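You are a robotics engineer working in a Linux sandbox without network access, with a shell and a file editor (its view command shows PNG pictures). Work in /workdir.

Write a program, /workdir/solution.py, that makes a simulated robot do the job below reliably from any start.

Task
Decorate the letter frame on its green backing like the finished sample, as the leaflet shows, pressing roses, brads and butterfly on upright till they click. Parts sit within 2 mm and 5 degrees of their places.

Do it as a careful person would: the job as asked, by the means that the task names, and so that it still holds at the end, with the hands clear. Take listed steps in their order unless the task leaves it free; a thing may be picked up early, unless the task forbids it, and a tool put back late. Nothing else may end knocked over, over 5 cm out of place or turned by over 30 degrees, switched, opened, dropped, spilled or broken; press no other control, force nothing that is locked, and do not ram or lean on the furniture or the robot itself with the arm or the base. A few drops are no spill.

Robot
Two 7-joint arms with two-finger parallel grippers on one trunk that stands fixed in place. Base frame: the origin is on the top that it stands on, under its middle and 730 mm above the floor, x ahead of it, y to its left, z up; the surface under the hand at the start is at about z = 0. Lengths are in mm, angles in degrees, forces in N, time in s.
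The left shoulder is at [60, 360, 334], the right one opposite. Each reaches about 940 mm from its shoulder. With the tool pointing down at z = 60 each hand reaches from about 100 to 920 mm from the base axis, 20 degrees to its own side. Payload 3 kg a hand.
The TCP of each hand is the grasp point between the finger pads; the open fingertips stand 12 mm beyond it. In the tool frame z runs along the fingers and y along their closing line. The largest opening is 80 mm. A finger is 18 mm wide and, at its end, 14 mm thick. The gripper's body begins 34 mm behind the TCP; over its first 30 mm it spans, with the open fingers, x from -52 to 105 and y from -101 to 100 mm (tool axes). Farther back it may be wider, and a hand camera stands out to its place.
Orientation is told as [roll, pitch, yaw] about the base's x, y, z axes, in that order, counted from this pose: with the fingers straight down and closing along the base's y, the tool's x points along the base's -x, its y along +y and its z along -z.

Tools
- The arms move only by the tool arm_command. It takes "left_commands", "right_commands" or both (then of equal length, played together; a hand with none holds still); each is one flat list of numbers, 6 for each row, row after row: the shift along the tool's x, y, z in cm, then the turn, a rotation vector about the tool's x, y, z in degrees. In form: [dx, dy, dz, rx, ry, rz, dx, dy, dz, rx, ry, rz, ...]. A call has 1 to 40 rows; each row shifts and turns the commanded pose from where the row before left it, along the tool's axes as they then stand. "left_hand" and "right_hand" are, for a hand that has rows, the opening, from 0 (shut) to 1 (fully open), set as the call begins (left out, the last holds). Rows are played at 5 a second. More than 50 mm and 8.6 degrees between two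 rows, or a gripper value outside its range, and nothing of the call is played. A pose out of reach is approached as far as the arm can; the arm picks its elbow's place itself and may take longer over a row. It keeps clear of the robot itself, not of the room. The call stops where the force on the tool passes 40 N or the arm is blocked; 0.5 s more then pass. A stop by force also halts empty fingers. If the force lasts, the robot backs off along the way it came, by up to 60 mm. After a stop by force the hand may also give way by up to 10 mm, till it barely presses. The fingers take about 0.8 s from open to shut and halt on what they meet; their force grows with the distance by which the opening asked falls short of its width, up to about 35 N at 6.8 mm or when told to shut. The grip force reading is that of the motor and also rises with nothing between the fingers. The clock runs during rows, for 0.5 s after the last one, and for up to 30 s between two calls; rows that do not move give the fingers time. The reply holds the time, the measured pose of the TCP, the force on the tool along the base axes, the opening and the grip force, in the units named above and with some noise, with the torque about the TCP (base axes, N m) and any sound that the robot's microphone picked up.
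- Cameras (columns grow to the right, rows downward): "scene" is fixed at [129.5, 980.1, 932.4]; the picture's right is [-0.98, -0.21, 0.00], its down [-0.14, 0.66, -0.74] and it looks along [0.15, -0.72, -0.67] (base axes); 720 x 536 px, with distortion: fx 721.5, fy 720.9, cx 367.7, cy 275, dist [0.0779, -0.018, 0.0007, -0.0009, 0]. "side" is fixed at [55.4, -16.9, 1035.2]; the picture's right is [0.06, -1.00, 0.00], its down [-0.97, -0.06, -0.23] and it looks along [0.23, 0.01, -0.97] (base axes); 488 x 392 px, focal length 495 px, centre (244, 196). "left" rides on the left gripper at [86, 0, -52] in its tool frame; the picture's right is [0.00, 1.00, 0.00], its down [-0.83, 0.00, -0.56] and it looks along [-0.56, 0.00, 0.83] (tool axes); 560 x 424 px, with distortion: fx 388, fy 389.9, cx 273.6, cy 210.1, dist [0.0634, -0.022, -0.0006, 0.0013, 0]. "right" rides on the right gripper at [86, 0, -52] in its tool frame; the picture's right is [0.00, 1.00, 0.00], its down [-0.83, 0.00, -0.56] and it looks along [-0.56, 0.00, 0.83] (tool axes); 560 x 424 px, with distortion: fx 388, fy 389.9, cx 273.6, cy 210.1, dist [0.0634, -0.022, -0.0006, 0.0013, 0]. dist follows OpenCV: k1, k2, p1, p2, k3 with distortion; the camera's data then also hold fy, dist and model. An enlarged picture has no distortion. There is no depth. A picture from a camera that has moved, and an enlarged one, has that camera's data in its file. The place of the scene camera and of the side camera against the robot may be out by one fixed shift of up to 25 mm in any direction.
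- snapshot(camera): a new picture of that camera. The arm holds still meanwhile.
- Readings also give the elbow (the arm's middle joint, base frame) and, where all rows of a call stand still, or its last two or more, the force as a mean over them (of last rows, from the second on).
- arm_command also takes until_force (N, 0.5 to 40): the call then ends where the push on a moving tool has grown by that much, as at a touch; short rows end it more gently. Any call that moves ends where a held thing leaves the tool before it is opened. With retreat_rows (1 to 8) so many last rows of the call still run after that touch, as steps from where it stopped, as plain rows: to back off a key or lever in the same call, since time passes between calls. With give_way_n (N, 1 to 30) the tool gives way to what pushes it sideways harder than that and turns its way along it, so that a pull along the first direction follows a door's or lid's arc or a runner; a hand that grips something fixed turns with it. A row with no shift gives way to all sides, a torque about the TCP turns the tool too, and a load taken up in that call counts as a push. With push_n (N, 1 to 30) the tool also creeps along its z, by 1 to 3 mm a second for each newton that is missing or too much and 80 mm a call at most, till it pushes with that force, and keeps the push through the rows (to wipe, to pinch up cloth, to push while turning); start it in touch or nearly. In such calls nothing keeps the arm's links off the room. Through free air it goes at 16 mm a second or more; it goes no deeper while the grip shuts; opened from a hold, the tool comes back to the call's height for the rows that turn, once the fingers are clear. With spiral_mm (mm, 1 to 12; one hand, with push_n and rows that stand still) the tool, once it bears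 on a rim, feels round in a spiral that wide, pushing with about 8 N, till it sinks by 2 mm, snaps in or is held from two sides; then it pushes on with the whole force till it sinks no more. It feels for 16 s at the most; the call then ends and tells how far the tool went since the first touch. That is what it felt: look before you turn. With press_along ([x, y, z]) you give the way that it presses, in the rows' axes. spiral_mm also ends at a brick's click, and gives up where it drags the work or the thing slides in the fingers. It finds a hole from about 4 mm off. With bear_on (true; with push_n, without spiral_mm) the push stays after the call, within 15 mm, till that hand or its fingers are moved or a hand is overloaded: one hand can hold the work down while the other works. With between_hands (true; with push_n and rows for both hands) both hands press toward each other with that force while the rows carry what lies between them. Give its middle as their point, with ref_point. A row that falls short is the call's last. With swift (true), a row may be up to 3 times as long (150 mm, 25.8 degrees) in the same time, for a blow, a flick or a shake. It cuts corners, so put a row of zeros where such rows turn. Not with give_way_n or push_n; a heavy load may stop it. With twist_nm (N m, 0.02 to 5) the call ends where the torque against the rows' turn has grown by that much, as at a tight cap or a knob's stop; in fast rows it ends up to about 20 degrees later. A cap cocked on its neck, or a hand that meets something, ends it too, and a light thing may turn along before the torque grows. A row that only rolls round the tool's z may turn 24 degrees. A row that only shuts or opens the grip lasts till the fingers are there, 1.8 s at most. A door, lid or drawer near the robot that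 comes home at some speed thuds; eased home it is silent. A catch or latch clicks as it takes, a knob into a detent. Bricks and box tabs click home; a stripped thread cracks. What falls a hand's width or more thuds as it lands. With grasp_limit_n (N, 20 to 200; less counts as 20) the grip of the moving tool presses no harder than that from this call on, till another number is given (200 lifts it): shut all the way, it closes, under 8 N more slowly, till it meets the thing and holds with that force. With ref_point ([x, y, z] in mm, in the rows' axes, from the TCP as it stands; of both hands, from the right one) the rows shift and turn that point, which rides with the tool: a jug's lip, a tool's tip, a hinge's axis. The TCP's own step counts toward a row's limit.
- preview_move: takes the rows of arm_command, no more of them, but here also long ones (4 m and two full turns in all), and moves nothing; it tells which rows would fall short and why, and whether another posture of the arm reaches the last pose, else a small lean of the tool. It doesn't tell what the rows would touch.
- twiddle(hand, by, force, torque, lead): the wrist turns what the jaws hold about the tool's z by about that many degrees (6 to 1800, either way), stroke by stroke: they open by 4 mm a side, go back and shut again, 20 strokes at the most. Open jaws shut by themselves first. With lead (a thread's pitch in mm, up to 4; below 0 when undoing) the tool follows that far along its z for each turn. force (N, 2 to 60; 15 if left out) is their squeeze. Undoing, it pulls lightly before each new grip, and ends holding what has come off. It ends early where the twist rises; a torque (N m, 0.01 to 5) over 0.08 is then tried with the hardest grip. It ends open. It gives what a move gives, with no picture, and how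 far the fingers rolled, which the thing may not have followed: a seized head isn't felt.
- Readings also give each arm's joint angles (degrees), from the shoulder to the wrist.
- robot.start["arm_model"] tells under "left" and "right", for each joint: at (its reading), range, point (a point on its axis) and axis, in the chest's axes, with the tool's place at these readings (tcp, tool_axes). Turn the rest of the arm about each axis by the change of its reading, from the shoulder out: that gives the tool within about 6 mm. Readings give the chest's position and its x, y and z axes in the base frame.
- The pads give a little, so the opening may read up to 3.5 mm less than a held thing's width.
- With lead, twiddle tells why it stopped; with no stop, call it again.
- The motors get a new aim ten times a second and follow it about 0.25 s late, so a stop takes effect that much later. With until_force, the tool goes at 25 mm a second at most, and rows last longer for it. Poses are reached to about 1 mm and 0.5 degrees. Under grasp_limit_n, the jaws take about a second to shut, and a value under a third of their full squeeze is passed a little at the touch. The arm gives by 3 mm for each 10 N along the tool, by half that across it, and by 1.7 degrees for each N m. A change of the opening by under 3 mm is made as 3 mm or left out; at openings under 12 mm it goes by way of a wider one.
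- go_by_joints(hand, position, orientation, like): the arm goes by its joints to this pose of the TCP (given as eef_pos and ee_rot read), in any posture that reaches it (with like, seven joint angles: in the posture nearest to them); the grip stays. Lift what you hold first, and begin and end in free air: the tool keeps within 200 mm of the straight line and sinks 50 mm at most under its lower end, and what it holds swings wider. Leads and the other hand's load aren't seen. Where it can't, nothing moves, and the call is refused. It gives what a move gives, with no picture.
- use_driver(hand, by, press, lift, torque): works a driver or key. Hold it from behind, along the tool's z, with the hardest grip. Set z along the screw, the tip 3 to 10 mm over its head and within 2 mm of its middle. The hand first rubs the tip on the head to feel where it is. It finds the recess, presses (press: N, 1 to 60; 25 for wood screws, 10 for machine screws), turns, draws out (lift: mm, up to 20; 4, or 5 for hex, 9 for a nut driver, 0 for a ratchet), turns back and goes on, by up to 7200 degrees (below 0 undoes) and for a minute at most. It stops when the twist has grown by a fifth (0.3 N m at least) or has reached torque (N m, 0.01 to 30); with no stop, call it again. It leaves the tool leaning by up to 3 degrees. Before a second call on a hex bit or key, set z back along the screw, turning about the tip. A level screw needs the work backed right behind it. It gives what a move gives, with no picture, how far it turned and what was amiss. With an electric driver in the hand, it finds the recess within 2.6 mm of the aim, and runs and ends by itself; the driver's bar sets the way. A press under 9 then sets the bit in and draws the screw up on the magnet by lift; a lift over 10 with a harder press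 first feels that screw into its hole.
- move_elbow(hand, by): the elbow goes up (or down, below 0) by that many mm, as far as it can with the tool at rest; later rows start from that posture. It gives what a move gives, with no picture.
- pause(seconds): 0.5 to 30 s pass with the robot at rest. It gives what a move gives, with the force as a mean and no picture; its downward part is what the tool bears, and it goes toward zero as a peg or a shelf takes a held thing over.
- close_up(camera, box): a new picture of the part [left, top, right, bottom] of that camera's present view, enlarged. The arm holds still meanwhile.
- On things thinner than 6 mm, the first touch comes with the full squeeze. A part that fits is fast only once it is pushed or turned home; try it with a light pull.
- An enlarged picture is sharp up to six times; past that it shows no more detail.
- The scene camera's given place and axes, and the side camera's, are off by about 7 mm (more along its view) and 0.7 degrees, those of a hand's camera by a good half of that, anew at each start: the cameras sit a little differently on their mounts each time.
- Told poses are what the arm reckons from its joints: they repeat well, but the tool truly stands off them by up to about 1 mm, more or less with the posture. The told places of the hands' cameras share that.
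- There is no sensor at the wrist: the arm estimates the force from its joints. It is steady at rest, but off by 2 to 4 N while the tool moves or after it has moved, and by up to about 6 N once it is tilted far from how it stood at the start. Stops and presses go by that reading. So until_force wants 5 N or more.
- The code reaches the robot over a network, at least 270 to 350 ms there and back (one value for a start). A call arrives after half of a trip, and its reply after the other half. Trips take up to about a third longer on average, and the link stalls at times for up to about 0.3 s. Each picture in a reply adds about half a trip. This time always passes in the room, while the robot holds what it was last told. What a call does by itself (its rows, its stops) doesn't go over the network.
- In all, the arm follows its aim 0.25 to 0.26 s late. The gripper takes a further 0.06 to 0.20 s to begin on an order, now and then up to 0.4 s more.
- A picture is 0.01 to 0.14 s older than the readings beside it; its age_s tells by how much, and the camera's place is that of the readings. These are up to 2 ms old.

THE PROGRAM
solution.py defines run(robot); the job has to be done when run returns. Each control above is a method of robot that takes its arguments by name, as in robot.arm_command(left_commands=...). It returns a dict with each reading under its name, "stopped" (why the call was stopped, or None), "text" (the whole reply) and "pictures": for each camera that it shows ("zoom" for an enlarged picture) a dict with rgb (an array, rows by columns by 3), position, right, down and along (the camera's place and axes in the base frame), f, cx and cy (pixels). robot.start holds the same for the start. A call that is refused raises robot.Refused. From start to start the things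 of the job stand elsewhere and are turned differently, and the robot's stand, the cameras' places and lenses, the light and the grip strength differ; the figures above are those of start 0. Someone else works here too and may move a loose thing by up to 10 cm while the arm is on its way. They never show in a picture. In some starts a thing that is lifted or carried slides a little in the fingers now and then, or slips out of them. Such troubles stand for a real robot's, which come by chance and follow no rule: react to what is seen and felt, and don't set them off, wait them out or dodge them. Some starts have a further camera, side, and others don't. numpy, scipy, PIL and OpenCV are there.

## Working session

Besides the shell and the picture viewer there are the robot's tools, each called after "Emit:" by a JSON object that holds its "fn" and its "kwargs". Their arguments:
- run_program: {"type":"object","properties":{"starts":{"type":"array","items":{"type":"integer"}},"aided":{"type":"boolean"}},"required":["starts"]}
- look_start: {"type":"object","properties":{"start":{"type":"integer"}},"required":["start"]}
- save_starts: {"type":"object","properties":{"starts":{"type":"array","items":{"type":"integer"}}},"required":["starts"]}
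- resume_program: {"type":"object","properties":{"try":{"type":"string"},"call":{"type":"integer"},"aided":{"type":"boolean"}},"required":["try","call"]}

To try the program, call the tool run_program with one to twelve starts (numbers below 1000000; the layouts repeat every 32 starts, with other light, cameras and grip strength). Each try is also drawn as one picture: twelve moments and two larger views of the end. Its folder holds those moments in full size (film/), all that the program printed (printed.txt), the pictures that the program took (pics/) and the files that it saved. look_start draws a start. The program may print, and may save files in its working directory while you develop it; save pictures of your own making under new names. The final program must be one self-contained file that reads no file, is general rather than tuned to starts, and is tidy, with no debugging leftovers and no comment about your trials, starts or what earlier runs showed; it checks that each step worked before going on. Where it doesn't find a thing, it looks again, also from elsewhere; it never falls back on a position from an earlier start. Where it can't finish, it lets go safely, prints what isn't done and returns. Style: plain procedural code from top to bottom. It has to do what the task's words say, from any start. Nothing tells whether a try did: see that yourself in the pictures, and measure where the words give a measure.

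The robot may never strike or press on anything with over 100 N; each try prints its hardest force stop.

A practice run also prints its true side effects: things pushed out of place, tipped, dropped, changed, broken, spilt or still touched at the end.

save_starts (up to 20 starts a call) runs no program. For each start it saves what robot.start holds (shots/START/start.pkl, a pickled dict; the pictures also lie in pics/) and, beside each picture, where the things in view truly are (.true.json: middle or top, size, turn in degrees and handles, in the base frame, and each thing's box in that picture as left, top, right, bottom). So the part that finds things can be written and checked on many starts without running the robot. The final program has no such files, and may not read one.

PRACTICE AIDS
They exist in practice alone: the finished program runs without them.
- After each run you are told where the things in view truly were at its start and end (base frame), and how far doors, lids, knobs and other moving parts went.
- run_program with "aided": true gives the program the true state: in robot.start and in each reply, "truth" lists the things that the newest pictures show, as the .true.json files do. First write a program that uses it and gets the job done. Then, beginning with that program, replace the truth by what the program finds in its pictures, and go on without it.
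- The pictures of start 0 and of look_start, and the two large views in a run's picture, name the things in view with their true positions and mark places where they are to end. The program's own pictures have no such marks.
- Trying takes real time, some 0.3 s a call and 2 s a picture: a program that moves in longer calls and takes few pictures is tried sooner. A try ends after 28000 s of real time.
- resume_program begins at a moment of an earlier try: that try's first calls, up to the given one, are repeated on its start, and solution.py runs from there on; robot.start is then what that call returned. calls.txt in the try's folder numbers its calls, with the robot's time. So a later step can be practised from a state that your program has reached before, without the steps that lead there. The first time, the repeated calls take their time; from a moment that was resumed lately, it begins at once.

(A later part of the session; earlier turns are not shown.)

```bash
cd /workdir && cat src/10_arm.py src/20_motion.py
```

```text
# ---------------------------------------------------------------- geometry

UP = np.array([0.0, 0.0, 1.0])
DOWN = np.diag([-1.0, 1.0, -1.0])


def turn(axis, degrees):
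    """Rotation matrices about x, y or z (axis 0, 1, 2) for one angle or many."""
    a = np.radians(degrees)
    i, j = (axis + 1) % 3, (axis + 2) % 3
    R = np.zeros(np.shape(a) + (3, 3))
    R[..., axis, axis] = 1
    R[..., i, i] = R[..., j, j] = np.cos(a)
    R[..., j, i] = np.sin(a)
    R[..., i, j] = -np.sin(a)
    return R


def twist(vector):
    """Rotation matrix of a rotation vector in degrees."""
    return Rotation.from_rotvec(vector, degrees=True).as_matrix()


def twist_of(R):
    return Rotation.from_matrix(R).as_rotvec(degrees=True)


def tool_axes(yaw, lean=0.0, roll=0.0):
    """Tool pointing down; a positive lean tips it about its closing line, raising the camera."""
    return turn(2, yaw) @ turn(1, lean) @ turn(0, roll) @ DOWN


def wrap(degrees, period=360.0):
    return (degrees + period / 2) % period - period / 2


def unit(v):
    return v / np.maximum(norm(v, axis=-1, keepdims=True), 1e-9)


def heading(v):
    return np.degrees(np.arctan2(v[1], v[0]))


def within(points, width, height, u=0.0, v=0.0):
    return (abs(points[..., 0] - u) < width / 2) & (abs(points[..., 1] - v) < height / 2)


def tilt_of(R):
    return np.degrees(np.arctan2(norm(R[:2, 2]), R[2, 2]))


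# ---------------------------------------------------------------- the arms' model

HANDS = ("left", "right")
OTHER = {"left": "right", "right": "left"}
MIRROR = {"left": -1.0, "right": 1.0}
SHOULDER = {"left": np.array([60.0, 360.0, 334.0]), "right": np.array([60.0, -360.0, 334.0])}
LINKS = [(0, 0, 0), (0, 0, -90), (0, 316, 90), (82.5, 0, 90), (-82.5, 384, -90), (0, 0, 90), (88, 0, 90)]
JOINT_LOW = np.array([-164.0, -99, -164, 6, -125, -12, -209])
JOINT_HIGH = np.array([164.0, 99, 164, 169, 125, 179, 119])
REST = np.array([0.0, -42, 0, 115, 0, 107, 0])
LEVERS = np.array([300.0, 300, 300, 1, 1, 1])

# Balls that cover an arm: link, centre in that link's axes, radius. Link 7 is the tool.
ARM_BALLS = np.array(
    [(1, 0, 0, z, 62) for z in (-65, 0, 65)]
    + [(2, 0, 0, z, 60) for z in (-230, -170, -110)] + [(2, 35, 35, -55, 58)]
    + [(3, 0, 0, z, 60) for z in (-52, 0, 52)] + [(3, -45, 45, 30, 58)]
    + [(4, 0, 0, -285, 60), (4, 0, 15, -225, 58), (4, 0, 60, -165, 40), (4, 0, 80, -115, 32),
       (4, 0, 80, -65, 38), (4, 0, 65, 0, 54), (4, 0, 0, 0, 54)]
    + [(6, 0, 0, z, 47) for z in (-35, 5, 45, 70)] + [(6, 38, 38, 80, 26), (6, 50, 50, 80, 22)], float)
TOOL_BALLS = np.array(
    [(7, 0, y, z, 25) for y in (-80, -48, -16, 16, 48, 80) for z in (-58, -98)]
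    + [(7, -36, 0, -58, 21), (7, 55, 0, -74, 12), (7, 87, 0, -54, 20)], float)
NO_LOAD = np.zeros((0, 5))
FINGERTIP = 12.0


def link_frames(hand, joints):
    """Origins and axes of the seven links and the tool for each row of joint readings."""
    s = MIRROR[hand]
    q = np.atleast_2d(joints) * [s, 1, s, -1, s, -1, s] + [0, 0, 0, 0, 0, 180, 45 * s]
    p, R = np.tile(SHOULDER[hand], (len(q), 1)), np.tile(np.eye(3), (len(q), 1, 1))
    origins, axes = [], []
    for i, (a, d, alpha) in enumerate(LINKS):
        p = p + R[:, :, 0] * a
        R = R @ turn(0, alpha) @ turn(2, q[:, i])
        p = p + R[:, :, 2] * d
        origins.append(p)
        axes.append(R)
    origins.append(p + R[:, :, 2] * 207)
    axes.append(R @ turn(2, 180 - 45 * s))
    return np.stack(origins, 1), np.stack(axes, 1)


def postures(hand, p, R, step=6.0):
    """All joint readings that put the tool at this pose, the last joint taken in steps."""
    s = MIRROR[hand]
    q7 = np.arange(-162, 163, step)
    R6 = R @ turn(2, 45 * s - 180 - q7) @ turn(0, -90)
    v = SHOULDER[hand] - (p - 207 * R[:, 2] - 88 * R6[:, :, 0])
    upper, fore = np.hypot(316, 82.5), np.hypot(384, 82.5)
    bend = (upper ** 2 + fore ** 2 - (v * v).sum(1)) / (2 * upper * fore)
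    q4 = np.arccos(np.clip(bend, -1, 1)) - np.arctan(82.5 / 316) - np.arctan(82.5 / 384) - np.pi
    across = np.sign(82.5 - 82.5 * np.cos(q4) - 316 * np.sin(q4))
    v6 = np.einsum("nij,ni->nj", R6, v)
    along = (82.5 * np.sin(q4) - 316 * np.cos(q4) - 384) / np.hypot(v6[:, 0], v6[:, 1])
    ok = (abs(bend) < 1) & (abs(along) < 1)
    q4, q7, R6, v, v6, across, along = (a[ok] for a in (np.degrees(q4), q7, R6, v, v6, across, along))
    found = []
    for wrist in (1, -1):
        q6 = np.degrees(np.arctan2(v6[:, 0], v6[:, 1]) + wrist * np.arccos(along))
        R5 = R6 @ turn(2, -q6) @ turn(0, -90)
        v5 = np.einsum("nij,ni->jn", R5, v)
        q5 = -np.degrees(np.arctan2(v5[1] * across, v5[0] * across))
        R3 = R5 @ turn(2, -q5) @ turn(0, 90) @ turn(2, -q4) @ turn(0, -90)
        for e in (1, -1):
            q1 = np.degrees(np.arctan2(e * R3[:, 1, 2], e * R3[:, 0, 2]))
            q2 = e * np.degrees(np.arccos(np.clip(R3[:, 2, 2], -1, 1)))
            q3 = np.degrees(np.arctan2(e * R3[:, 2, 1], -e * R3[:, 2, 0]))
            found.append(np.c_[s * q1, q2, s * q3, -q4, s * q5, wrap(180 - q6), s * q7 - 45])
    J = np.concatenate(found)
    return J[((J > JOINT_LOW + 1) & (J < JOINT_HIGH - 1)).all(1)]


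def ball_centres(hand, joints, balls):
    origins, axes = link_frames(hand, joints)
    link = balls[:, 0].astype(int)
    return origins[:, link] + np.einsum("nkij,kj->nki", axes[:, link], balls[:, 1:4])


def box_distance(c, low, high):
    return norm(np.maximum(np.maximum(np.subtract(low, c), c - high), 0), axis=-1)


def room_distance(job, c):
    """Distance of points from the walls, the cupboard, the leaflet and sample, the pole and the fixed cameras."""
    x, y, z = c[..., 0], c[..., 1], c[..., 2]
    middle = job.backing.p[1]
    display = np.maximum.reduce([(520 + 0.5 * z - x) / 1.118, z - 272, y - middle - 370])
    rise = np.maximum(z - 120, 0)
    pole = np.hypot(x + 0.09 * rise, y) - 22 - 0.2 * rise
    foot = np.minimum(box_distance(c, (-125, -30, 85), (72, 30, 122)), np.maximum(np.hypot(x, y) - 47, z - 90))
    chair = np.maximum(x + 170, z - 260)
    cameras = [norm(c - place, axis=-1) - 60 for place in job.fixed_cameras]
    cupboard = np.hypot(np.maximum(495 - x, 0), np.maximum(825 - z, 0))
    bracket = np.maximum(0.63 * (750 - x) + 0.776 * (715 - z), 560 - x)
    return np.minimum.reduce([745 - x, y - middle + 625, display, pole, foot, chair, cupboard, bracket] + cameras)


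def column_distance(hand, c):
    """Distance of points from the space round an arm's foot and column that the controller keeps free."""
    r = np.hypot(c[..., 0] - 60, c[..., 1] - 0.99 * SHOULDER[hand][1])
    drums = [np.stack([r - radius, c[..., 2] - top]) for radius, top in ((102, 95), (91, 146), (70, 300))]
    return np.min([np.minimum(d.max(0), 0) + norm(np.maximum(d, 0), axis=0) for d in drums], 0)


def clearance(job, hand, joints, floor=0.0, other=REST, opening=80.0):
    """Free space round an arm and its load in each posture: to the room, the other arm, itself and a level floor."""
    balls = np.r_[ARM_BALLS, TOOL_BALLS, [(7, 0, side * (opening / 2 + 6), 0, 13) for side in (-1, 0, 1)], job.load[hand]]
    link, radius = balls[:, 0], balls[:, 4]
    c = ball_centres(hand, joints, balls)
    fixed = np.minimum.reduce([room_distance(job, c), column_distance(OTHER[hand], c), c[..., 2] - floor])
    fixed[:, link >= 4] = np.minimum(fixed[:, link >= 4], column_distance(hand, c[:, link >= 4]))
    gaps = [(fixed - radius).min(1)]
    far = np.r_[ARM_BALLS, TOOL_BALLS]
    wrist, inner = (link >= 6) | (link == 4) & (balls[:, 3] > -100), link <= 2
    for a, ra, b, rb in [(c[:, wrist], radius[wrist], c[:, inner], radius[inner]),
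                         (c, radius + 30, ball_centres(OTHER[hand], other, far), far[:, 4])]:
        squared = (a * a).sum(2)[:, :, None] + (b * b).sum(2)[:, None] - 2 * a @ b.transpose(0, 2, 1)
        gaps.append((np.sqrt(np.maximum(squared, 0)) - ra[:, None] - rb).min((1, 2)))
    return np.minimum.reduce(gaps)


def jacobians(hand, joints):
    """How the tool shifts and turns for each radian of each joint's reading."""
    s = MIRROR[hand]
    origins, axes = link_frames(hand, joints)
    spins = axes[:, :7, :, 2] * np.array([s, 1, s, -1, s, -1, s])[:, None]
    return np.concatenate([np.cross(spins, origins[:, 7:] - origins[:, :7]), spins], 2).transpose(0, 2, 1)


def strain(hand, joints):
    """How awkward each posture is: near a joint's end, near a singularity, or with the elbow swung out."""
    weakest = np.linalg.svd(jacobians(hand, joints) / LEVERS[:, None], compute_uv=False)[:, -1]
    room = np.minimum(joints - JOINT_LOW, JOINT_HIGH - joints) / [15, 12, 15, 9, 15, 12, 20]
    return (np.maximum(1 - room, 0) ** 2 @ [10, 10, 10, 4, 10, 10, 10] + 6 * np.maximum(1 - weakest / 0.2, 0) ** 2
            + (joints[:, 2] / 110) ** 2 + (joints[:, 4] / 160) ** 2 + (joints[:, 0] / 130) ** 2)
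# ---------------------------------------------------------------- moving

CRUISE_FLOOR = 44.0
TOUCH = 8.0
STILL = [0.0] * 6
MOST_ROWS = 40


class Setback(Exception):
    """A step did not come off; the caller looks again and tries anew."""


def pose(job, hand):
    """The tool's measured place and axes."""
    turned = Rotation.from_euler("xyz", job.now[hand + "_ee_rot"], degrees=True).as_matrix()
    return job.now[hand + "_eef_pos"] + job.bias[hand], turned @ DOWN


def joints_now(job, hand):
    return np.array(job.now[hand + "_joint angles"], float)


def opening_now(job, hand):
    return job.now[hand + "_opening"]


def forget(job, part):
    job.loose = [other for other in job.loose if other is not part]


def lose(job, part, where):
    """Notes that a part is no longer where it was, and where to look for it first."""
    forget(job, part)
    job.lost_at = np.r_[where[:2], 0]


def loss_reported(job):
    return "left the tool" in str(job.now["stopped"])


def load_is_gone(job):
    """Whether the held part has left the fingers. A soft one is held too lightly to feel, so the camera decides."""
    part, opening = job.held, opening_now(job, job.hand)
    if KINDS[part.kind].soft:
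        if loss_reported(job):
            sense_hold(job, firm_hold(part), part.share)
        return loss_reported(job) and part.share < 0.3
    return loss_reported(job) or opening < 4 or opening < part.grip - 0.5 and job.now[job.hand + "_finger_force"] < 1


def command(job, hand, control, arguments):
    """Runs a control of the robot, listens for a part clicking on or popping off, and notices if the held part has gone."""
    try:
        job.now = control(**arguments)
    except job.robot.Refused as refusal:
        raise Setback(f"the arm refused a move: {refusal}") from None
    stopped, part = job.now["stopped"], job.held
    for sound in re.findall("snap|click|pop", " ".join(re.findall("heard.*", job.now["text"]))):
        job.clicked = sound != "pop"
    if stopped or "out of reach" in job.now["text"] or norm(pose(job, hand)[0] - job.aim[hand][0]) > 20:
        job.aim[hand] = pose(job, hand)
    if part and hand == job.hand and load_is_gone(job):
        job.held, job.load[hand] = None, NO_LOAD
        lose(job, part, pose(job, hand)[0])
        raise Setback(f"the {part.kind} has slipped out of the fingers")
    return stopped


def play(job, hand, rows, opening=None, **options):
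    """One arm_command for one hand; gives the reason if it was stopped."""
    options[hand + "_commands"] = [float(v) for row in rows for v in row]
    if opening is not None:
        options[hand + "_hand"] = float(np.clip(opening / 80, 0, 1))
    return command(job, hand, job.robot.arm_command, options)


def postures_along(job, hand, legs):
    """The postures in which the controller will follow straight legs; it turns the joints as little as it can."""
    way, (p0, R0) = [joints_now(job, hand)], pose(job, hand)
    for p, R, _ in legs:
        change = np.r_[p - p0, np.radians(twist_of(R @ R0.T))] / LEVERS
        count = int(norm(change) / 0.03) + 1
        for _ in range(count):
            step = np.linalg.lstsq(jacobians(hand, way[-1])[0] / LEVERS[:, None], change / count, rcond=0.005)[0]
            way.append(way[-1] + np.degrees(step))
        p0, R0 = p, R
    return np.array(way)


def arm_stays_clear(job, hand, legs):
    """Whether the arm's links keep off the room and the table while the tool follows straight legs."""
    c = ball_centres(hand, postures_along(job, hand, legs), ARM_BALLS)
    gaps = (np.minimum(room_distance(job, c), c[..., 2] + 10) - ARM_BALLS[:, 4]).min(1)
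    return gaps.min() > min(5, gaps[0] - 2)


def slide(job, hand, legs, rest=0, **options):
    """Moves the tool along straight legs, each given by the place and axes at its end and a speed."""
    if not arm_stays_clear(job, hand, legs):
        raise Setback("the arm would brush against the room")
    rows = []
    for p, R, speed in legs:
        p0, R0 = job.aim[hand]
        spin = twist_of(R0.T @ R)
        count = int(np.ceil(max(norm(p - p0) / (0.2 * speed), norm(spin) / 8, 1)))
        rows += [np.r_[(R0 @ twist(spin * i / count)).T @ (p - p0) / count / 10, spin / count] for i in range(count)]
        job.aim[hand] = (p, R)
    rows += [STILL] * rest
    while len(rows) > MOST_ROWS:
        aim, first, rows = job.aim[hand], rows[:MOST_ROWS], rows[MOST_ROWS:]
        if play(job, hand, first, **options):
            return job.now["stopped"]
        job.aim[hand] = aim
    return play(job, hand, rows, **options)


def move(job, hand, p, R, **options):
    """A straight move through free air that has to arrive."""
    if slide(job, hand, [(p, R, 150)], 1, **options) and loss_reported(job):
        slide(job, hand, [(p, R, 150)], 1, **options)
    if job.now["stopped"] or norm(pose(job, hand)[0] - p) > 4:
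        raise Setback("the arm did not get to its place")


def descend(job, hand, legs, near, **options):
    """Goes down along legs till the tool touches something; tells whether it did.

    The force reading jumps at times, so a stop that is not near the end counts only if it comes twice at one place.
    """
    last = np.inf
    for _ in range(5):
        if not slide(job, hand, legs, until_force=TOUCH, **options):
            return False
        z = pose(job, hand)[0][2]
        if last - z < 1 or z - legs[-1][0][2] < near:
            break
        last, legs = z, [leg for leg in legs if leg[0][2] < z]
    return True


def between(a, b, step=4.0):
    return np.linspace(a, b, int(abs(b - a).max() / step) + 2)


def way_is_free(job, hand, a, b, needed):
    return clearance(job, hand, between(a, b), CRUISE_FLOOR - needed, joints_now(job, OTHER[hand])).min() >= needed


def find_way(job, hand, start, goal):
    """Postures to pass through from start to goal, all clear of the room and the robot."""
    other = joints_now(job, OTHER[hand])
    most = clearance(job, hand, np.array([start, goal]), 0, other).min()
    for needed in (min(20, most - 2), min(8, most - 5)):
        if way_is_free(job, hand, start, goal, needed):
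            return [goal]
        share = job.random.uniform(0, 1, (600, 1))
        vias = start + share * (goal - start) + job.random.normal(0, 1, (600, 7)) * job.random.uniform(3, 35, (600, 1))
        vias += job.random.uniform(0, 1, (600, 1)) ** 2 * (REST - vias) * [1, 1, 1, 1, 0, 1, 0]
        vias = np.clip(vias, JOINT_LOW + 8, JOINT_HIGH - 8)
        vias = vias[clearance(job, hand, vias, CRUISE_FLOOR, other) > 25]
        vias = vias[np.argsort(norm(vias - start, axis=1) + norm(vias - goal, axis=1))][:120]
        outward, inward = [], []
        for via in vias:
            leaves, arrives = way_is_free(job, hand, start, via, needed), way_is_free(job, hand, via, goal, needed)
            if leaves and arrives:
                return [via, goal]
            if leaves or arrives:
                (outward if leaves else inward).append(via)
        for a in outward[:6]:
            for b in inward[:6]:
                if way_is_free(job, hand, a, b, needed):
                    return [a, b, goal]
    raise Setback("there is no free way for the arm")


def reach_by_joints(job, hand, p, R, posture):
    """Sends the arm by its joints to a pose; tells whether the controller took the order."""
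    angles, before = Rotation.from_matrix(R @ DOWN).as_euler("xyz", degrees=True), job.now
    try:
        command(job, hand, job.robot.go_by_joints, {
            "hand": hand, "position": (p - job.bias[hand]).tolist(), "orientation": angles.tolist(), "like": posture.tolist()})
    except Setback:
        if job.now is not before:
            raise
        return False
    job.aim[hand] = pose(job, hand) if job.now["stopped"] else (p, R)
    return True


def swing(job, hand, goal, target=None):
    """Takes the arm to a posture, in legs short enough to keep to the checked way.

    Where the controller will not go by the joints, the tool follows the same way by rows.
    """
    stops = [joints_now(job, hand)]
    for corner in find_way(job, hand, stops[0], goal):
        stops += list(between(stops[-1], corner, 75.0)[1:])
    for before, stop in zip(stops, stops[1:]):
        origins, axes = link_frames(hand, between(before, stop, 10.0)[1:])
        legs = [(p, R, 180) for p, R in zip(origins[:, 7], axes[:, 7])]
        if target and stop is stops[-1]:
            legs[-1] = (*target, 180)
        p, R, _ = legs[-1]
        if not reach_by_joints(job, hand, p, R, stop):
            slide(job, hand, legs, 1)
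        elif loss_reported(job):
            reach_by_joints(job, hand, p, R, stop)
        if job.now["stopped"] or norm(pose(job, hand)[0] - p) > 8:
            raise Setback("the arm was stopped on its way")


def park(job, hand):
    if abs(joints_now(job, hand) - REST).max() > 5:
        swing(job, hand, REST)


def best_posture(job, hand, p, R, near, floor=0.0, pull=1.0, opening=80.0):
    """The easiest posture for a tool pose, with a liking for those near a given one; and its cost."""
    J = postures(hand, p, R)
    if not len(J):
        return None, np.inf
    free = clearance(job, hand, J, floor, opening=opening)
    cost = strain(hand, J) + 6 * np.maximum(1 - free / 25, 0) ** 2 + 8 * np.maximum(3 - free, 0)
    elbow_room = room_distance(job, link_frames(hand, J)[0][:, 3]) - 60
    cost += pull * (norm(J - near, axis=1) / 150) ** 2 + 20 * np.maximum(1 - elbow_room / 90, 0) ** 2
    return J[np.argmin(cost)], cost.min()


def go_to(job, hand, p, R, posture):
    """Takes the tool through free air to a pose, after getting the other arm out of the way."""
    park(job, OTHER[hand])
    job.hand = hand
    swing(job, hand, posture, (p, R))
    play(job, hand, [STILL])
```

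```bash
cd /workdir && cat src/55_search.py src/50_spotting.py
```

```text
# ---------------------------------------------------------------- looking round

SMALL_KINDS = [kind for kind in KINDS if kind != "frame"]
OVERVIEW = [(34, 0, 430), (20, 14, 400), (45, -11, 400)]
NEARER = [(34, 0, 300), (45, -11, 300), (15, 19, 300)]
PIXELS = np.stack(np.meshgrid(np.arange(560), np.arange(420)), -1)


def backing_axes(job, points):
    return (points - job.backing.p) @ job.backing.R


def level_at(job, points, margin=0.0):
    """The height of the table, the mat, the backing in its jig or the frame under each point."""
    q, m = backing_axes(job, points), 2 * margin
    level = np.where(within(q, 196 + m, 236 + m), 14.0, 6.0 * within(q, 720 + m, 320 + m, 0, -20))
    if job.seats[0].part:
        level[within(q, 164 + m, 204 + m) & ~within(q, 76 - m, 112 - m, 0, 4)] = 22.0
    return level


def grounded(job, point):
    return np.r_[point[:2], level_at(job, point[None])]


def seated_parts(job):
    return [seat.part for seat in job.seats if seat.part]


def find_backing(job):
    """Finds the backing roughly, from above."""
    views = []
    for hand, y, yaw in (("left", -30, 0), ("right", -150, 30), ("left", 150, -30)):
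        try:
            stand_to_see(job, [hand], np.array([320.0, y, 0]), OVERVIEW, [yaw, yaw - 30, yaw + 30])
            views.append(photograph(job, hand))
            job.backing.p, job.backing.R = spot_backing(views)
            return
        except Setback as trouble:
            print(f"Looking for the backing again: {trouble}")
    raise Setback("the backing was not found")


def calibrate_hand(job, hand):
    """Looks at the backing from five sides to learn the camera's mounting and colour cast, and the arm's offset."""
    views = []
    for yaws, stance in (([-90, -75, -105], (30, 0, 300)), ([-60, -75, -90, -45], (0, 40, 200)), ([0, 15, -15], (0, 34, 200)),
                         ([60, 75, 90, 45], (0, 40, 200)), ([90, 75, 60], (30, 0, 220))):
        try:
            stand_to_see(job, [hand], job.backing.p, [stance], np.add(yaws, 35 * MIRROR[hand]))
            views.append(photograph(job, hand))
        except Setback as trouble:
            print(f"One view of the backing is left out: {trouble}")
    fits = [calibrate(views, job.backing.p, job.backing.R @ turn(2, flip)) for flip in (0, 180) if len(views) > 2]
    fix, (p, R), agreement = max(fits, key=lambda fit: fit[2], default=(None, (None, None), 0))
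    if agreement < 0.5:
        raise Setback(f"the {hand} camera could not be calibrated")
    orange = shape_of([], at_heights(rectangle(76, 112, 0, 4), 0))
    for view in views:
        correct(view, fix)
    job.cast[hand] += np.median([tint_under(view, outline_of(view, orange, p, R)) for view in views], 0) - ORANGE_TINT
    job.fix[hand], job.backing.R = fix, R
    if not job.calibrated:
        job.backing.p = np.r_[p[:2], 14.0]
    job.bias[hand] += job.backing.p - p
    job.aim[hand] = (job.aim[hand][0] + job.backing.p - p, job.aim[hand][1])
    job.calibrated.append(hand)


def open_table(job, view):
    """A mask of where a picture shows the table, short of the display and the robot's feet."""
    places = on_level(view, PIXELS, 8)
    free = (view.hidden == 0) & (room_distance(job, places) > 2) & (places[..., 0] > -40) & in_picture(view, PIXELS, 10)
    for z in (8, 70):
        for hand in HANDS:
            free &= column_distance(hand, on_level(view, PIXELS, z)) > -8 - z / 3
    return free


def busy_spots(view):
    """For each pixel, how much the picture round it changes in every direction, as it does at a small part."""
    tones = cv2.GaussianBlur(np.log(cv2.medianBlur(view.rgb, 5).astype(np.float32) + 20), (0, 0), 1.4)
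    gx, gy = (cv2.Sobel(tones, -1, dx, 1 - dx, scale=1 / 8) for dx in (1, 0))
    size = (gx * gx + gy * gy).sum(2) + 0.025 ** 2
    xx, xy, yy = (cv2.GaussianBlur((a * b).sum(2) / size, (0, 0), 5) for a, b in ((gx, gx), (gx, gy), (gy, gy)))
    return (xx + yy) / 2 - np.hypot((xx - yy) / 2, xy)


def middle_of(part):
    return part.p + part.R @ SHAPES[part.kind].middle


def covers(part, point):
    q = (point - part.p) @ part.R
    if part.kind == "frame":
        return within(q, 170, 210) and not within(q, 66, 102, 0, 4)
    return norm((point - middle_of(part))[:2]) < 0.6 * SHAPES[part.kind].radius + 3


def footprint(part, centre):
    """A plan of a part in cells of a millimetre, round a point."""
    shape = SHAPES[part.kind]
    return paint(np.zeros((300, 300), np.uint8), shape, (shape.cloud @ part.R.T + part.p - centre)[:, :2] + 150)


def exclude_each_other(a, b):
    """Whether two guesses claim the same spot. Two clear ones of different kinds may lie side by side."""
    if a.kind == b.kind == "frame":
        return True
    if not covers(a, middle_of(b)) and not covers(b, middle_of(a)):
        return False
    first, second = footprint(a, a.p), footprint(b, a.p)
    return a.kind == b.kind or min(a.share, b.share) < 0.55 or (first & second).sum() > 0.2 * min(first.sum(), second.sum())


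def note_part(job, part):
    """Adds a part to the loose ones, unless a likelier one is known in the same place."""
    if any(norm(middle_of(other) - middle_of(part)) < 7 for other in seated_parts(job)[1:]):
        return
    rivals = [other for other in job.loose if exclude_each_other(part, other)]
    if all(other.merit < part.merit for other in rivals):
        for rival in rivals:
            forget(job, rival)
        job.loose.append(part)


def on_work(job, points):
    return within(backing_axes(job, points), 212, 252)


def in_the_open(job, point):
    """Whether a part can lie here, short of the display and the robot's feet."""
    return room_distance(job, point) > 6 and min(column_distance(hand, point) for hand in HANDS) > (-12 if point[0] > 100 else 15)


def loose_of(job, kind):
    return [part for part in job.loose if part.kind == kind]


def shortage(job, kind):
    """How many more parts of a kind are needed than are known."""
    return sum(seat.kind == kind and not seat.part for seat in job.seats) - len(loose_of(job, kind))


def survey(job, hand, wanted):
    """Finds the loose parts in a hand camera's present view, enlarging every spot that is not yet explained.

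    If one kind is wanted, the work is searched too, and the search ends with the first part of that kind.
    """
    view = photograph(job, hand)
    known = len(loose_of(job, wanted))
    frame = None if job.seats[0].part else spot_frame(view)
    if frame and within(backing_axes(job, frame.p), 1000, 560):
        note_part(job, frame)
    places = on_level(view, PIXELS, 12)
    spots = busy_spots(view) * open_table(job, view)
    spots *= spots > 0.24
    if wanted:
        spots *= (without(view, seated_parts(job)[1:], 3).hidden == 0) / (1 + norm(places - job.lost_at, axis=2) / 150)
    else:
        spots *= ~on_work(job, places)
    for _ in range(30):
        spots[without(view, job.loose, 9).hidden > 0] = 0
        if spots.max() == 0 or len(loose_of(job, wanted)) > known:
            return
        peak = np.array(np.unravel_index(spots.argmax(), spots.shape)[::-1])
        point = grounded(job, on_level(view, peak, 12))
        point = grounded(job, on_level(view, peak, point[2] + 6))
        kinds = [wanted] if wanted in SMALL_KINDS and on_work(job, point) else SMALL_KINDS
        part = identify(without(photograph(job, hand, point, 130), job.loose), kinds, point, 12)
        if part and in_the_open(job, middle_of(part)) and (part.share > 0.52 or not on_work(job, point)):
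            note_part(job, part)
        cv2.circle(spots, peak.tolist(), 3 if part and not covers(part, point) else 12, 0, -1)


def look_over(job, hands, point, stances, yaws, wanted=None):
    try:
        survey(job, stand_to_see(job, hands, point, stances, yaws)[0], wanted)
    except Setback as trouble:
        print(f"One look over the table is left out: {trouble}")


def sweep(job, hand):
    """Looks over a hand's half of the table."""
    for side in (345, 115):
        point = np.array([300.0, job.backing.p[1] - MIRROR[hand] * side, 0])
        look_over(job, [hand], point, OVERVIEW, MIRROR[hand] * np.array([90, 75, 105, -90]))


def loose_part(job, kind):
    """The loose part of a kind to take next.

    While too few are known it looks where one was just lost, then at the parts that may have been mistaken, and then all over.
    """
    def look(point, stances):
        look_over(job, job.calibrated, point, stances, job.random.integers(0, 360, 8), kind)

    if job.lost_at is not None:
        for stances in (OVERVIEW, NEARER):
            if shortage(job, kind) > 0:
                look(job.lost_at, stances)
    doubtful = sorted((part for part in job.loose if shortage(job, part.kind) < 0), key=merit_of)
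    for part in doubtful[:6]:
        if shortage(job, kind) > 0:
            lose(job, part, part.p)
            look(job.lost_at, NEARER)
    places = [np.array([x, job.backing.p[1] + y, 0]) for x in (170, 420) for y in (-450, -220, 0, 220, 450)]
    for place in sorted(places, key=lambda place: place[0] if job.lost_at is None else norm(place - job.lost_at)):
        if shortage(job, kind) > 0:
            job.lost_at = place
            look(place, NEARER)
    job.lost_at = None
    return max(loose_of(job, kind), key=lambda part: (on_work(job, part.p), part.merit), default=None)


def carry_work(job, base, p, R):
    """Gives the backing or the frame a new pose, and takes the rest of the work along."""
    origin, turned = base.p, turn(2, heading(R[:, 0]) - heading(base.R[:, 0]))
    for part in [job.backing] + seated_parts(job):
        part.p, part.R = p + turned @ (part.p - origin), turned @ part.R


def fit_board(job, board, views, reach):
    """The pose of the backing or the frame in these pictures, past whatever sits on it; and the share of its edges seen."""
    views = [without(view, [part for part in seated_parts(job) if part is not board]) for view in views]
    p, R = np.r_[board.p[:2], 14.0], turn(2, heading(board.R[:, 0]))
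    return refine(views, SHAPES[board.kind], p, R, [0.3, 0.3, 10, 50, 50, 0.3], (reach, reach, 1.5, 1, 1, 0.6, 0.4, 0.4))


def locate_work(job, views, reach):
    """Measures the work anew, as the arm now stands; tells whether it shows where it should."""
    base = job.seats[0].part or job.backing
    p, R, share = fit_board(job, base, views, reach)
    if share > 0.35:
        carry_work(job, base, p, R)
    return share > 0.35


def find_work(job):
    """Finds the work anew from above, in case it has been shifted."""
    hand = stand_to_see(job, job.calibrated, job.backing.p, OVERVIEW)[0]
    view = photograph(job, hand)
    frame = spot_frame(without(view, job.loose)) if job.seats[0].part else None
    if frame:
        carry_work(job, job.seats[0].part, np.r_[frame.p[:2], 14.0], turn(2, heading(frame.R[:, 0])))
    locate_work(job, [view], 4)
# ---------------------------------------------------------------- telling which part lies how

def direction_maps(view):
    """For eight directions of an edge's normal, how good such an edge is at each pixel."""
    if view.directions is None:
        gx, gy = view.slopes
        xx, xy, yy = ((a * b).sum(2) for a, b in ((gx, gx), (gx, gy), (gy, gy)))
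        worth = edge_worth(view, np.sqrt(xx + yy)) * (view.hidden == 0)
        cos, sin = (xx - yy) / (xx + yy + 1e-9), 2 * xy / (xx + yy + 1e-9)
        view.directions = [np.float32(worth * (0.5 + 0.5 * (cos * np.cos(a) + sin * np.sin(a))) ** 4) for a in np.arange(8) * np.pi / 4]
    return view.directions


def resting(shape, R, point):
    """The origin of a part that is turned like this and rests with its middle over a point of a level surface."""
    p = point - R @ shape.middle
    p[2] = point[2] - (shape.cloud @ R[2]).min()
    return p


def scan(view, shape, turns, point, reach, keep=3):
    """The likeliest poses of a part that rests within reach of a point, turned in one of these ways."""
    scale = view.f / ((point - view.position) @ view.axes[2])
    cell = max(scale * (0.3 + shape.radius / 24), 1.0)
    span, pad = int(reach * scale / cell) + 1, int((reach + 1.5 * shape.radius + 20) * scale / cell) + 3
    corner = project(view, point) - pad * cell
    width = np.ones((int(cell * 0.8) * 2 + 1,) * 2, np.uint8)
    shrink = np.array([[cell, 0, corner[0]], [0, cell, corner[1]]])
    maps = [cv2.warpAffine(cv2.dilate(m, width), shrink, (2 * pad, 2 * pad), flags=cv2.WARP_INVERSE_MAP) for m in direction_maps(view)]
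    maps = np.array([cv2.GaussianBlur(m, (0, 0), 0.6) - 0.7 * cv2.blur(m, (9, 9)) for m in maps])
    windows = np.lib.stride_tricks.sliding_window_view(maps, (2 * span + 1,) * 2, (1, 2))
    ranked = []
    for R in turns:
        p = resting(shape, R, point)
        pixels, normals, _ = expected_edges(view, shape, p, R, 70)
        x, y = np.clip(np.rint((pixels - corner) / cell).astype(int) - span, 0, windows.shape[1] - 1).T
        votes = windows[np.rint(heading(normals.T) / 22.5).astype(int) % 8, y, x].mean(0)
        shift = (np.array(np.unravel_index(votes.argmax(), votes.shape))[::-1] - span) * cell
        middle = p + R @ shape.middle
        ranked.append((votes.max(), p + on_level(view, project(view, middle) + shift, middle[2]) - middle, R))
    return [(p, R) for _, p, R in sorted(ranked, key=lambda r: -r[0])[:keep]]


def ways_to_lie(kind, tipped):
    """The turns in which a kind of part may rest: on its underside, or tipped over."""
    spec = KINDS[kind]
    if not tipped:
        return turn(2, np.arange(0, spec.period, np.clip(260 / spec.shape.radius, 3, 12)))
    return [turn(2, yaw) @ turn(0, tilt) @ turn(2, spin) for tilt in spec.tipped for yaw in range(0, 360, 15)
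            for spin in range(0, spec.period, 18 if tilt < 80 else 360)]


def outline_of(view, shape, p, R):
    """A mask of where a part shows in a picture."""
    return paint(np.zeros_like(view.hidden), shape, project(view, shape.cloud @ R.T + p))


def without(view, parts, margin=2.0):
    """The same picture with these parts, and so many mm round them, counted as hidden."""
    hidden = view.hidden.copy()
    for part in parts:
        depth = (part.p - view.position) @ view.axes[2]
        if depth > 40:
            width = 2 * int(margin * view.f / depth + 0.5) + 1
            hidden |= cv2.dilate(outline_of(view, SHAPES[part.kind], part.p, part.R), np.ones((width, width), np.uint8))
    return SimpleNamespace(**{**vars(view), "hidden": hidden, "directions": None})


def tint_under(view, mask):
    """How much redder and how much bluer than green a picture is under a mask."""
    tone = np.log(np.add(cv2.mean(view.rgb, cv2.erode(mask, None) & ~view.hidden)[:3], 4))
    return tone[::2] - tone[1] - view.cast


def ink_on_underside(view, p, R):
    """How much of the ring round a brad's hole, which should be plain, is much darker than the rest."""
    places = np.concatenate([at_heights(circle(radius, count=24), 0)[0] for radius in (3.8, 5, 6.2, 7.4)]) @ R.T + p
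    pixels = project(view, places)
    tones = sample(view.tones[..., 0], pixels[None])[0][in_picture(view, pixels) & ~behind_fingers(view, pixels)]
    return np.mean(tones < np.median(tones) - 0.4) if len(tones) else 0.0


def appraise(view, kind, p, R):
    """A guess at a part, with the share of its edges that show, how far its colour is off, and its merit.

    Any straight edge looks much like a brad on its rim, and any disc like one upside down, so these need more proof.
    """
    shape = SHAPES[kind]
    pixels, normals, depths = expected_edges(view, shape, p, R)
    scale = view.f / depths
    worth = nearby_edges(view, pixels, normals, scale, max(0.35, 1.2 / scale.mean()))[1]
    apart = norm(pixels[:, None] - pixels, axis=2) / scale.mean()
    length = 2.5 * (1 + shape.radius / 40) / np.exp(-0.5 * (apart / (1 + shape.radius / 40)) ** 2).sum(1)
    seen = length * (in_picture(view, pixels) & ~behind_fingers(view, pixels))
    off = norm(tint_under(view, outline_of(view, shape, p, R)) - KINDS[kind].tint)
    share = seen @ worth / max(seen.sum(), min(0.6 * length.sum(), 250))
    facing, on_rim = unit(view.position - p) @ R[:, 2], "brad" in kind and abs(R[2, 2]) < 0.35
    merit = seen.sum() * (share - 0.3 - 6 * max(off - (0.15 if on_rim else 0.08), 0) ** 2) - 6 * on_rim
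    if len(shape.under) and facing < -0.45:
        merit -= 10 * max(0.6 - worth[-len(HOLE):].mean(), 0) / 0.6
    if "brad" in kind and facing < -0.15:
        merit -= 120 * ink_on_underside(view, p, R)
    return SimpleNamespace(kind=kind, p=p, R=R, share=share, off=off, merit=merit)


def guess_near(view, kind, p, R):
    """The appraised pose in which a kind of part suits the picture best, starting from a rough one."""
    first = 1 + SHAPES[kind].radius / 30
    p, R, _ = refine([view], SHAPES[kind], p, R, [0, 0, 1, 0.06, 0.06, 0], (first, first, 1, 1, 0.6, 0.6, 0.4, 0.3, 0.3))
    return appraise(view, kind, p, R)


def merit_of(part):
    return part.merit


def spot_frame(view):
    """The frame, found by its grey-blue colour even where only some of it shows; None if it is not there."""
    places, [(tones, seen)] = mosaic([view], on_level(view, view.centre, 14)[:2], (900, 900), 14, 3)
    tones = cv2.blur(tones, (3, 3))
    likeness = seen * np.clip(2 - norm(tones[..., ::2] - tones[..., 1:2] - view.cast - KINDS["frame"].tint, axis=2) / 0.08, -1, 1)
    cells = np.stack(np.meshgrid(*[np.arange(-150, 151, 3)] * 2, indexing="ij"), -1)
    matches = []
    for yaw in range(0, 180, 3):
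        q = cells @ turn(2, yaw)[:2, :2]
        border = within(q, 164, 204) & ~within(q, 76, 112)
        match = cv2.filter2D(np.float32(likeness), -1, np.float32(1.3 * border - 0.3 * within(q, 194, 234)), borderType=0)
        matches.append((match.max(), yaw, places[np.unravel_index(match.argmax(), match.shape)] - 8 * UP))
    _, yaw, p = max(matches, key=lambda match: match[0])
    fits = [refine([view], SHAPES["frame"], p, turn(2, yaw + flip), [0, 0, 0.5, 0.5, 0.5, 0], (6, 5, 4, 3, 2, 1.5, 1, 1, 0.6, 0.4))
            for flip in (0, 180)]
    best = max((appraise(view, "frame", p, R) for p, R, _ in fits), key=merit_of)
    return best if best.share > 0.55 and best.off < 0.2 and best.merit > 80 else None


def face_of_brad(view, brad):
    """A tipped brad's outline is much the same from both ends, so its letter or its hole has to tell which way it faces."""
    shape, middle = SHAPES[brad.kind], middle_of(brad)
    guesses = [brad]
    for flip in (0, 180):
        turns = [brad.R @ turn(0, flip) @ turn(2, spin) for spin in range(0, 360, 15)]
        rough = sorted((appraise(view, brad.kind, middle - R @ shape.middle, R) for R in turns), key=merit_of)
        guesses += [guess_near(view, brad.kind, guess.p, guess.R) for guess in rough[-3:]]
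    return max(guesses, key=merit_of)


def identify(view, kinds, point, reach):
    """The part of one of these kinds that lies within reach of a point; None if nothing suits."""
    def tried(kinds, tipped):
        return [guess_near(view, kind, p, R) for kind in kinds if KINDS[kind].tipped or not tipped
                for p, R in scan(view, SHAPES[kind], ways_to_lie(kind, tipped), point, reach + 0.7 * SHAPES[kind].radius)]

    best = max(tried(kinds, False), key=merit_of)
    sure = best.share > 0.7 and best.off < 0.15
    tipped = tried([best.kind] if sure else kinds, True)
    brads = [guess for guess in tipped if "brad" in guess.kind and tilt_of(guess.R) > 45 and guess.share > 0.6 and guess.off < 0.4]
    tipped += [face_of_brad(view, brad) for brad in sorted(brads, key=lambda brad: brad.off - brad.share)[:2]]
    best = max([best] + tipped, key=merit_of)
    return best if best.share > 0.42 and best.merit > 13 else None


def measure(views, part):
    """Settles a part's pose from two pictures, trying the depths and turns that one picture leaves in doubt."""
    shape, middle = SHAPES[part.kind], middle_of(part)
    starts = [(middle + depth * unit(views[0].position - middle), part.R, FINE_STEPS) for depth in (0, 3, -3, 6, -6)]
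    turns = [part.R]
    if "brad" in part.kind:
        turns += [part.R @ turn(2, 180)]
    elif not KINDS[part.kind].waist:
        turns += [twist(12 * np.array(axis)) @ part.R for axis in ((1, 0, 0), (-1, 0, 0), (0, 1, 0), (0, -1, 0))]
    fits = []
    for start, R, steps in starts + [(middle, R, (2.5, 2, 1.5, 1) + FINE_STEPS) for R in turns]:
        p, R, _ = refine(views, shape, start - R @ shape.middle, R, [0, 0, 0.1, 0.02, 0.02, 0], steps)
        fits.append([appraise(view, part.kind, p, R) for view in views])
    best = max(fits, key=lambda fit: sum(map(merit_of, fit)))
    part.p, part.R = best[0].p, best[0].R
    return np.mean([guess.share for guess in best])
```

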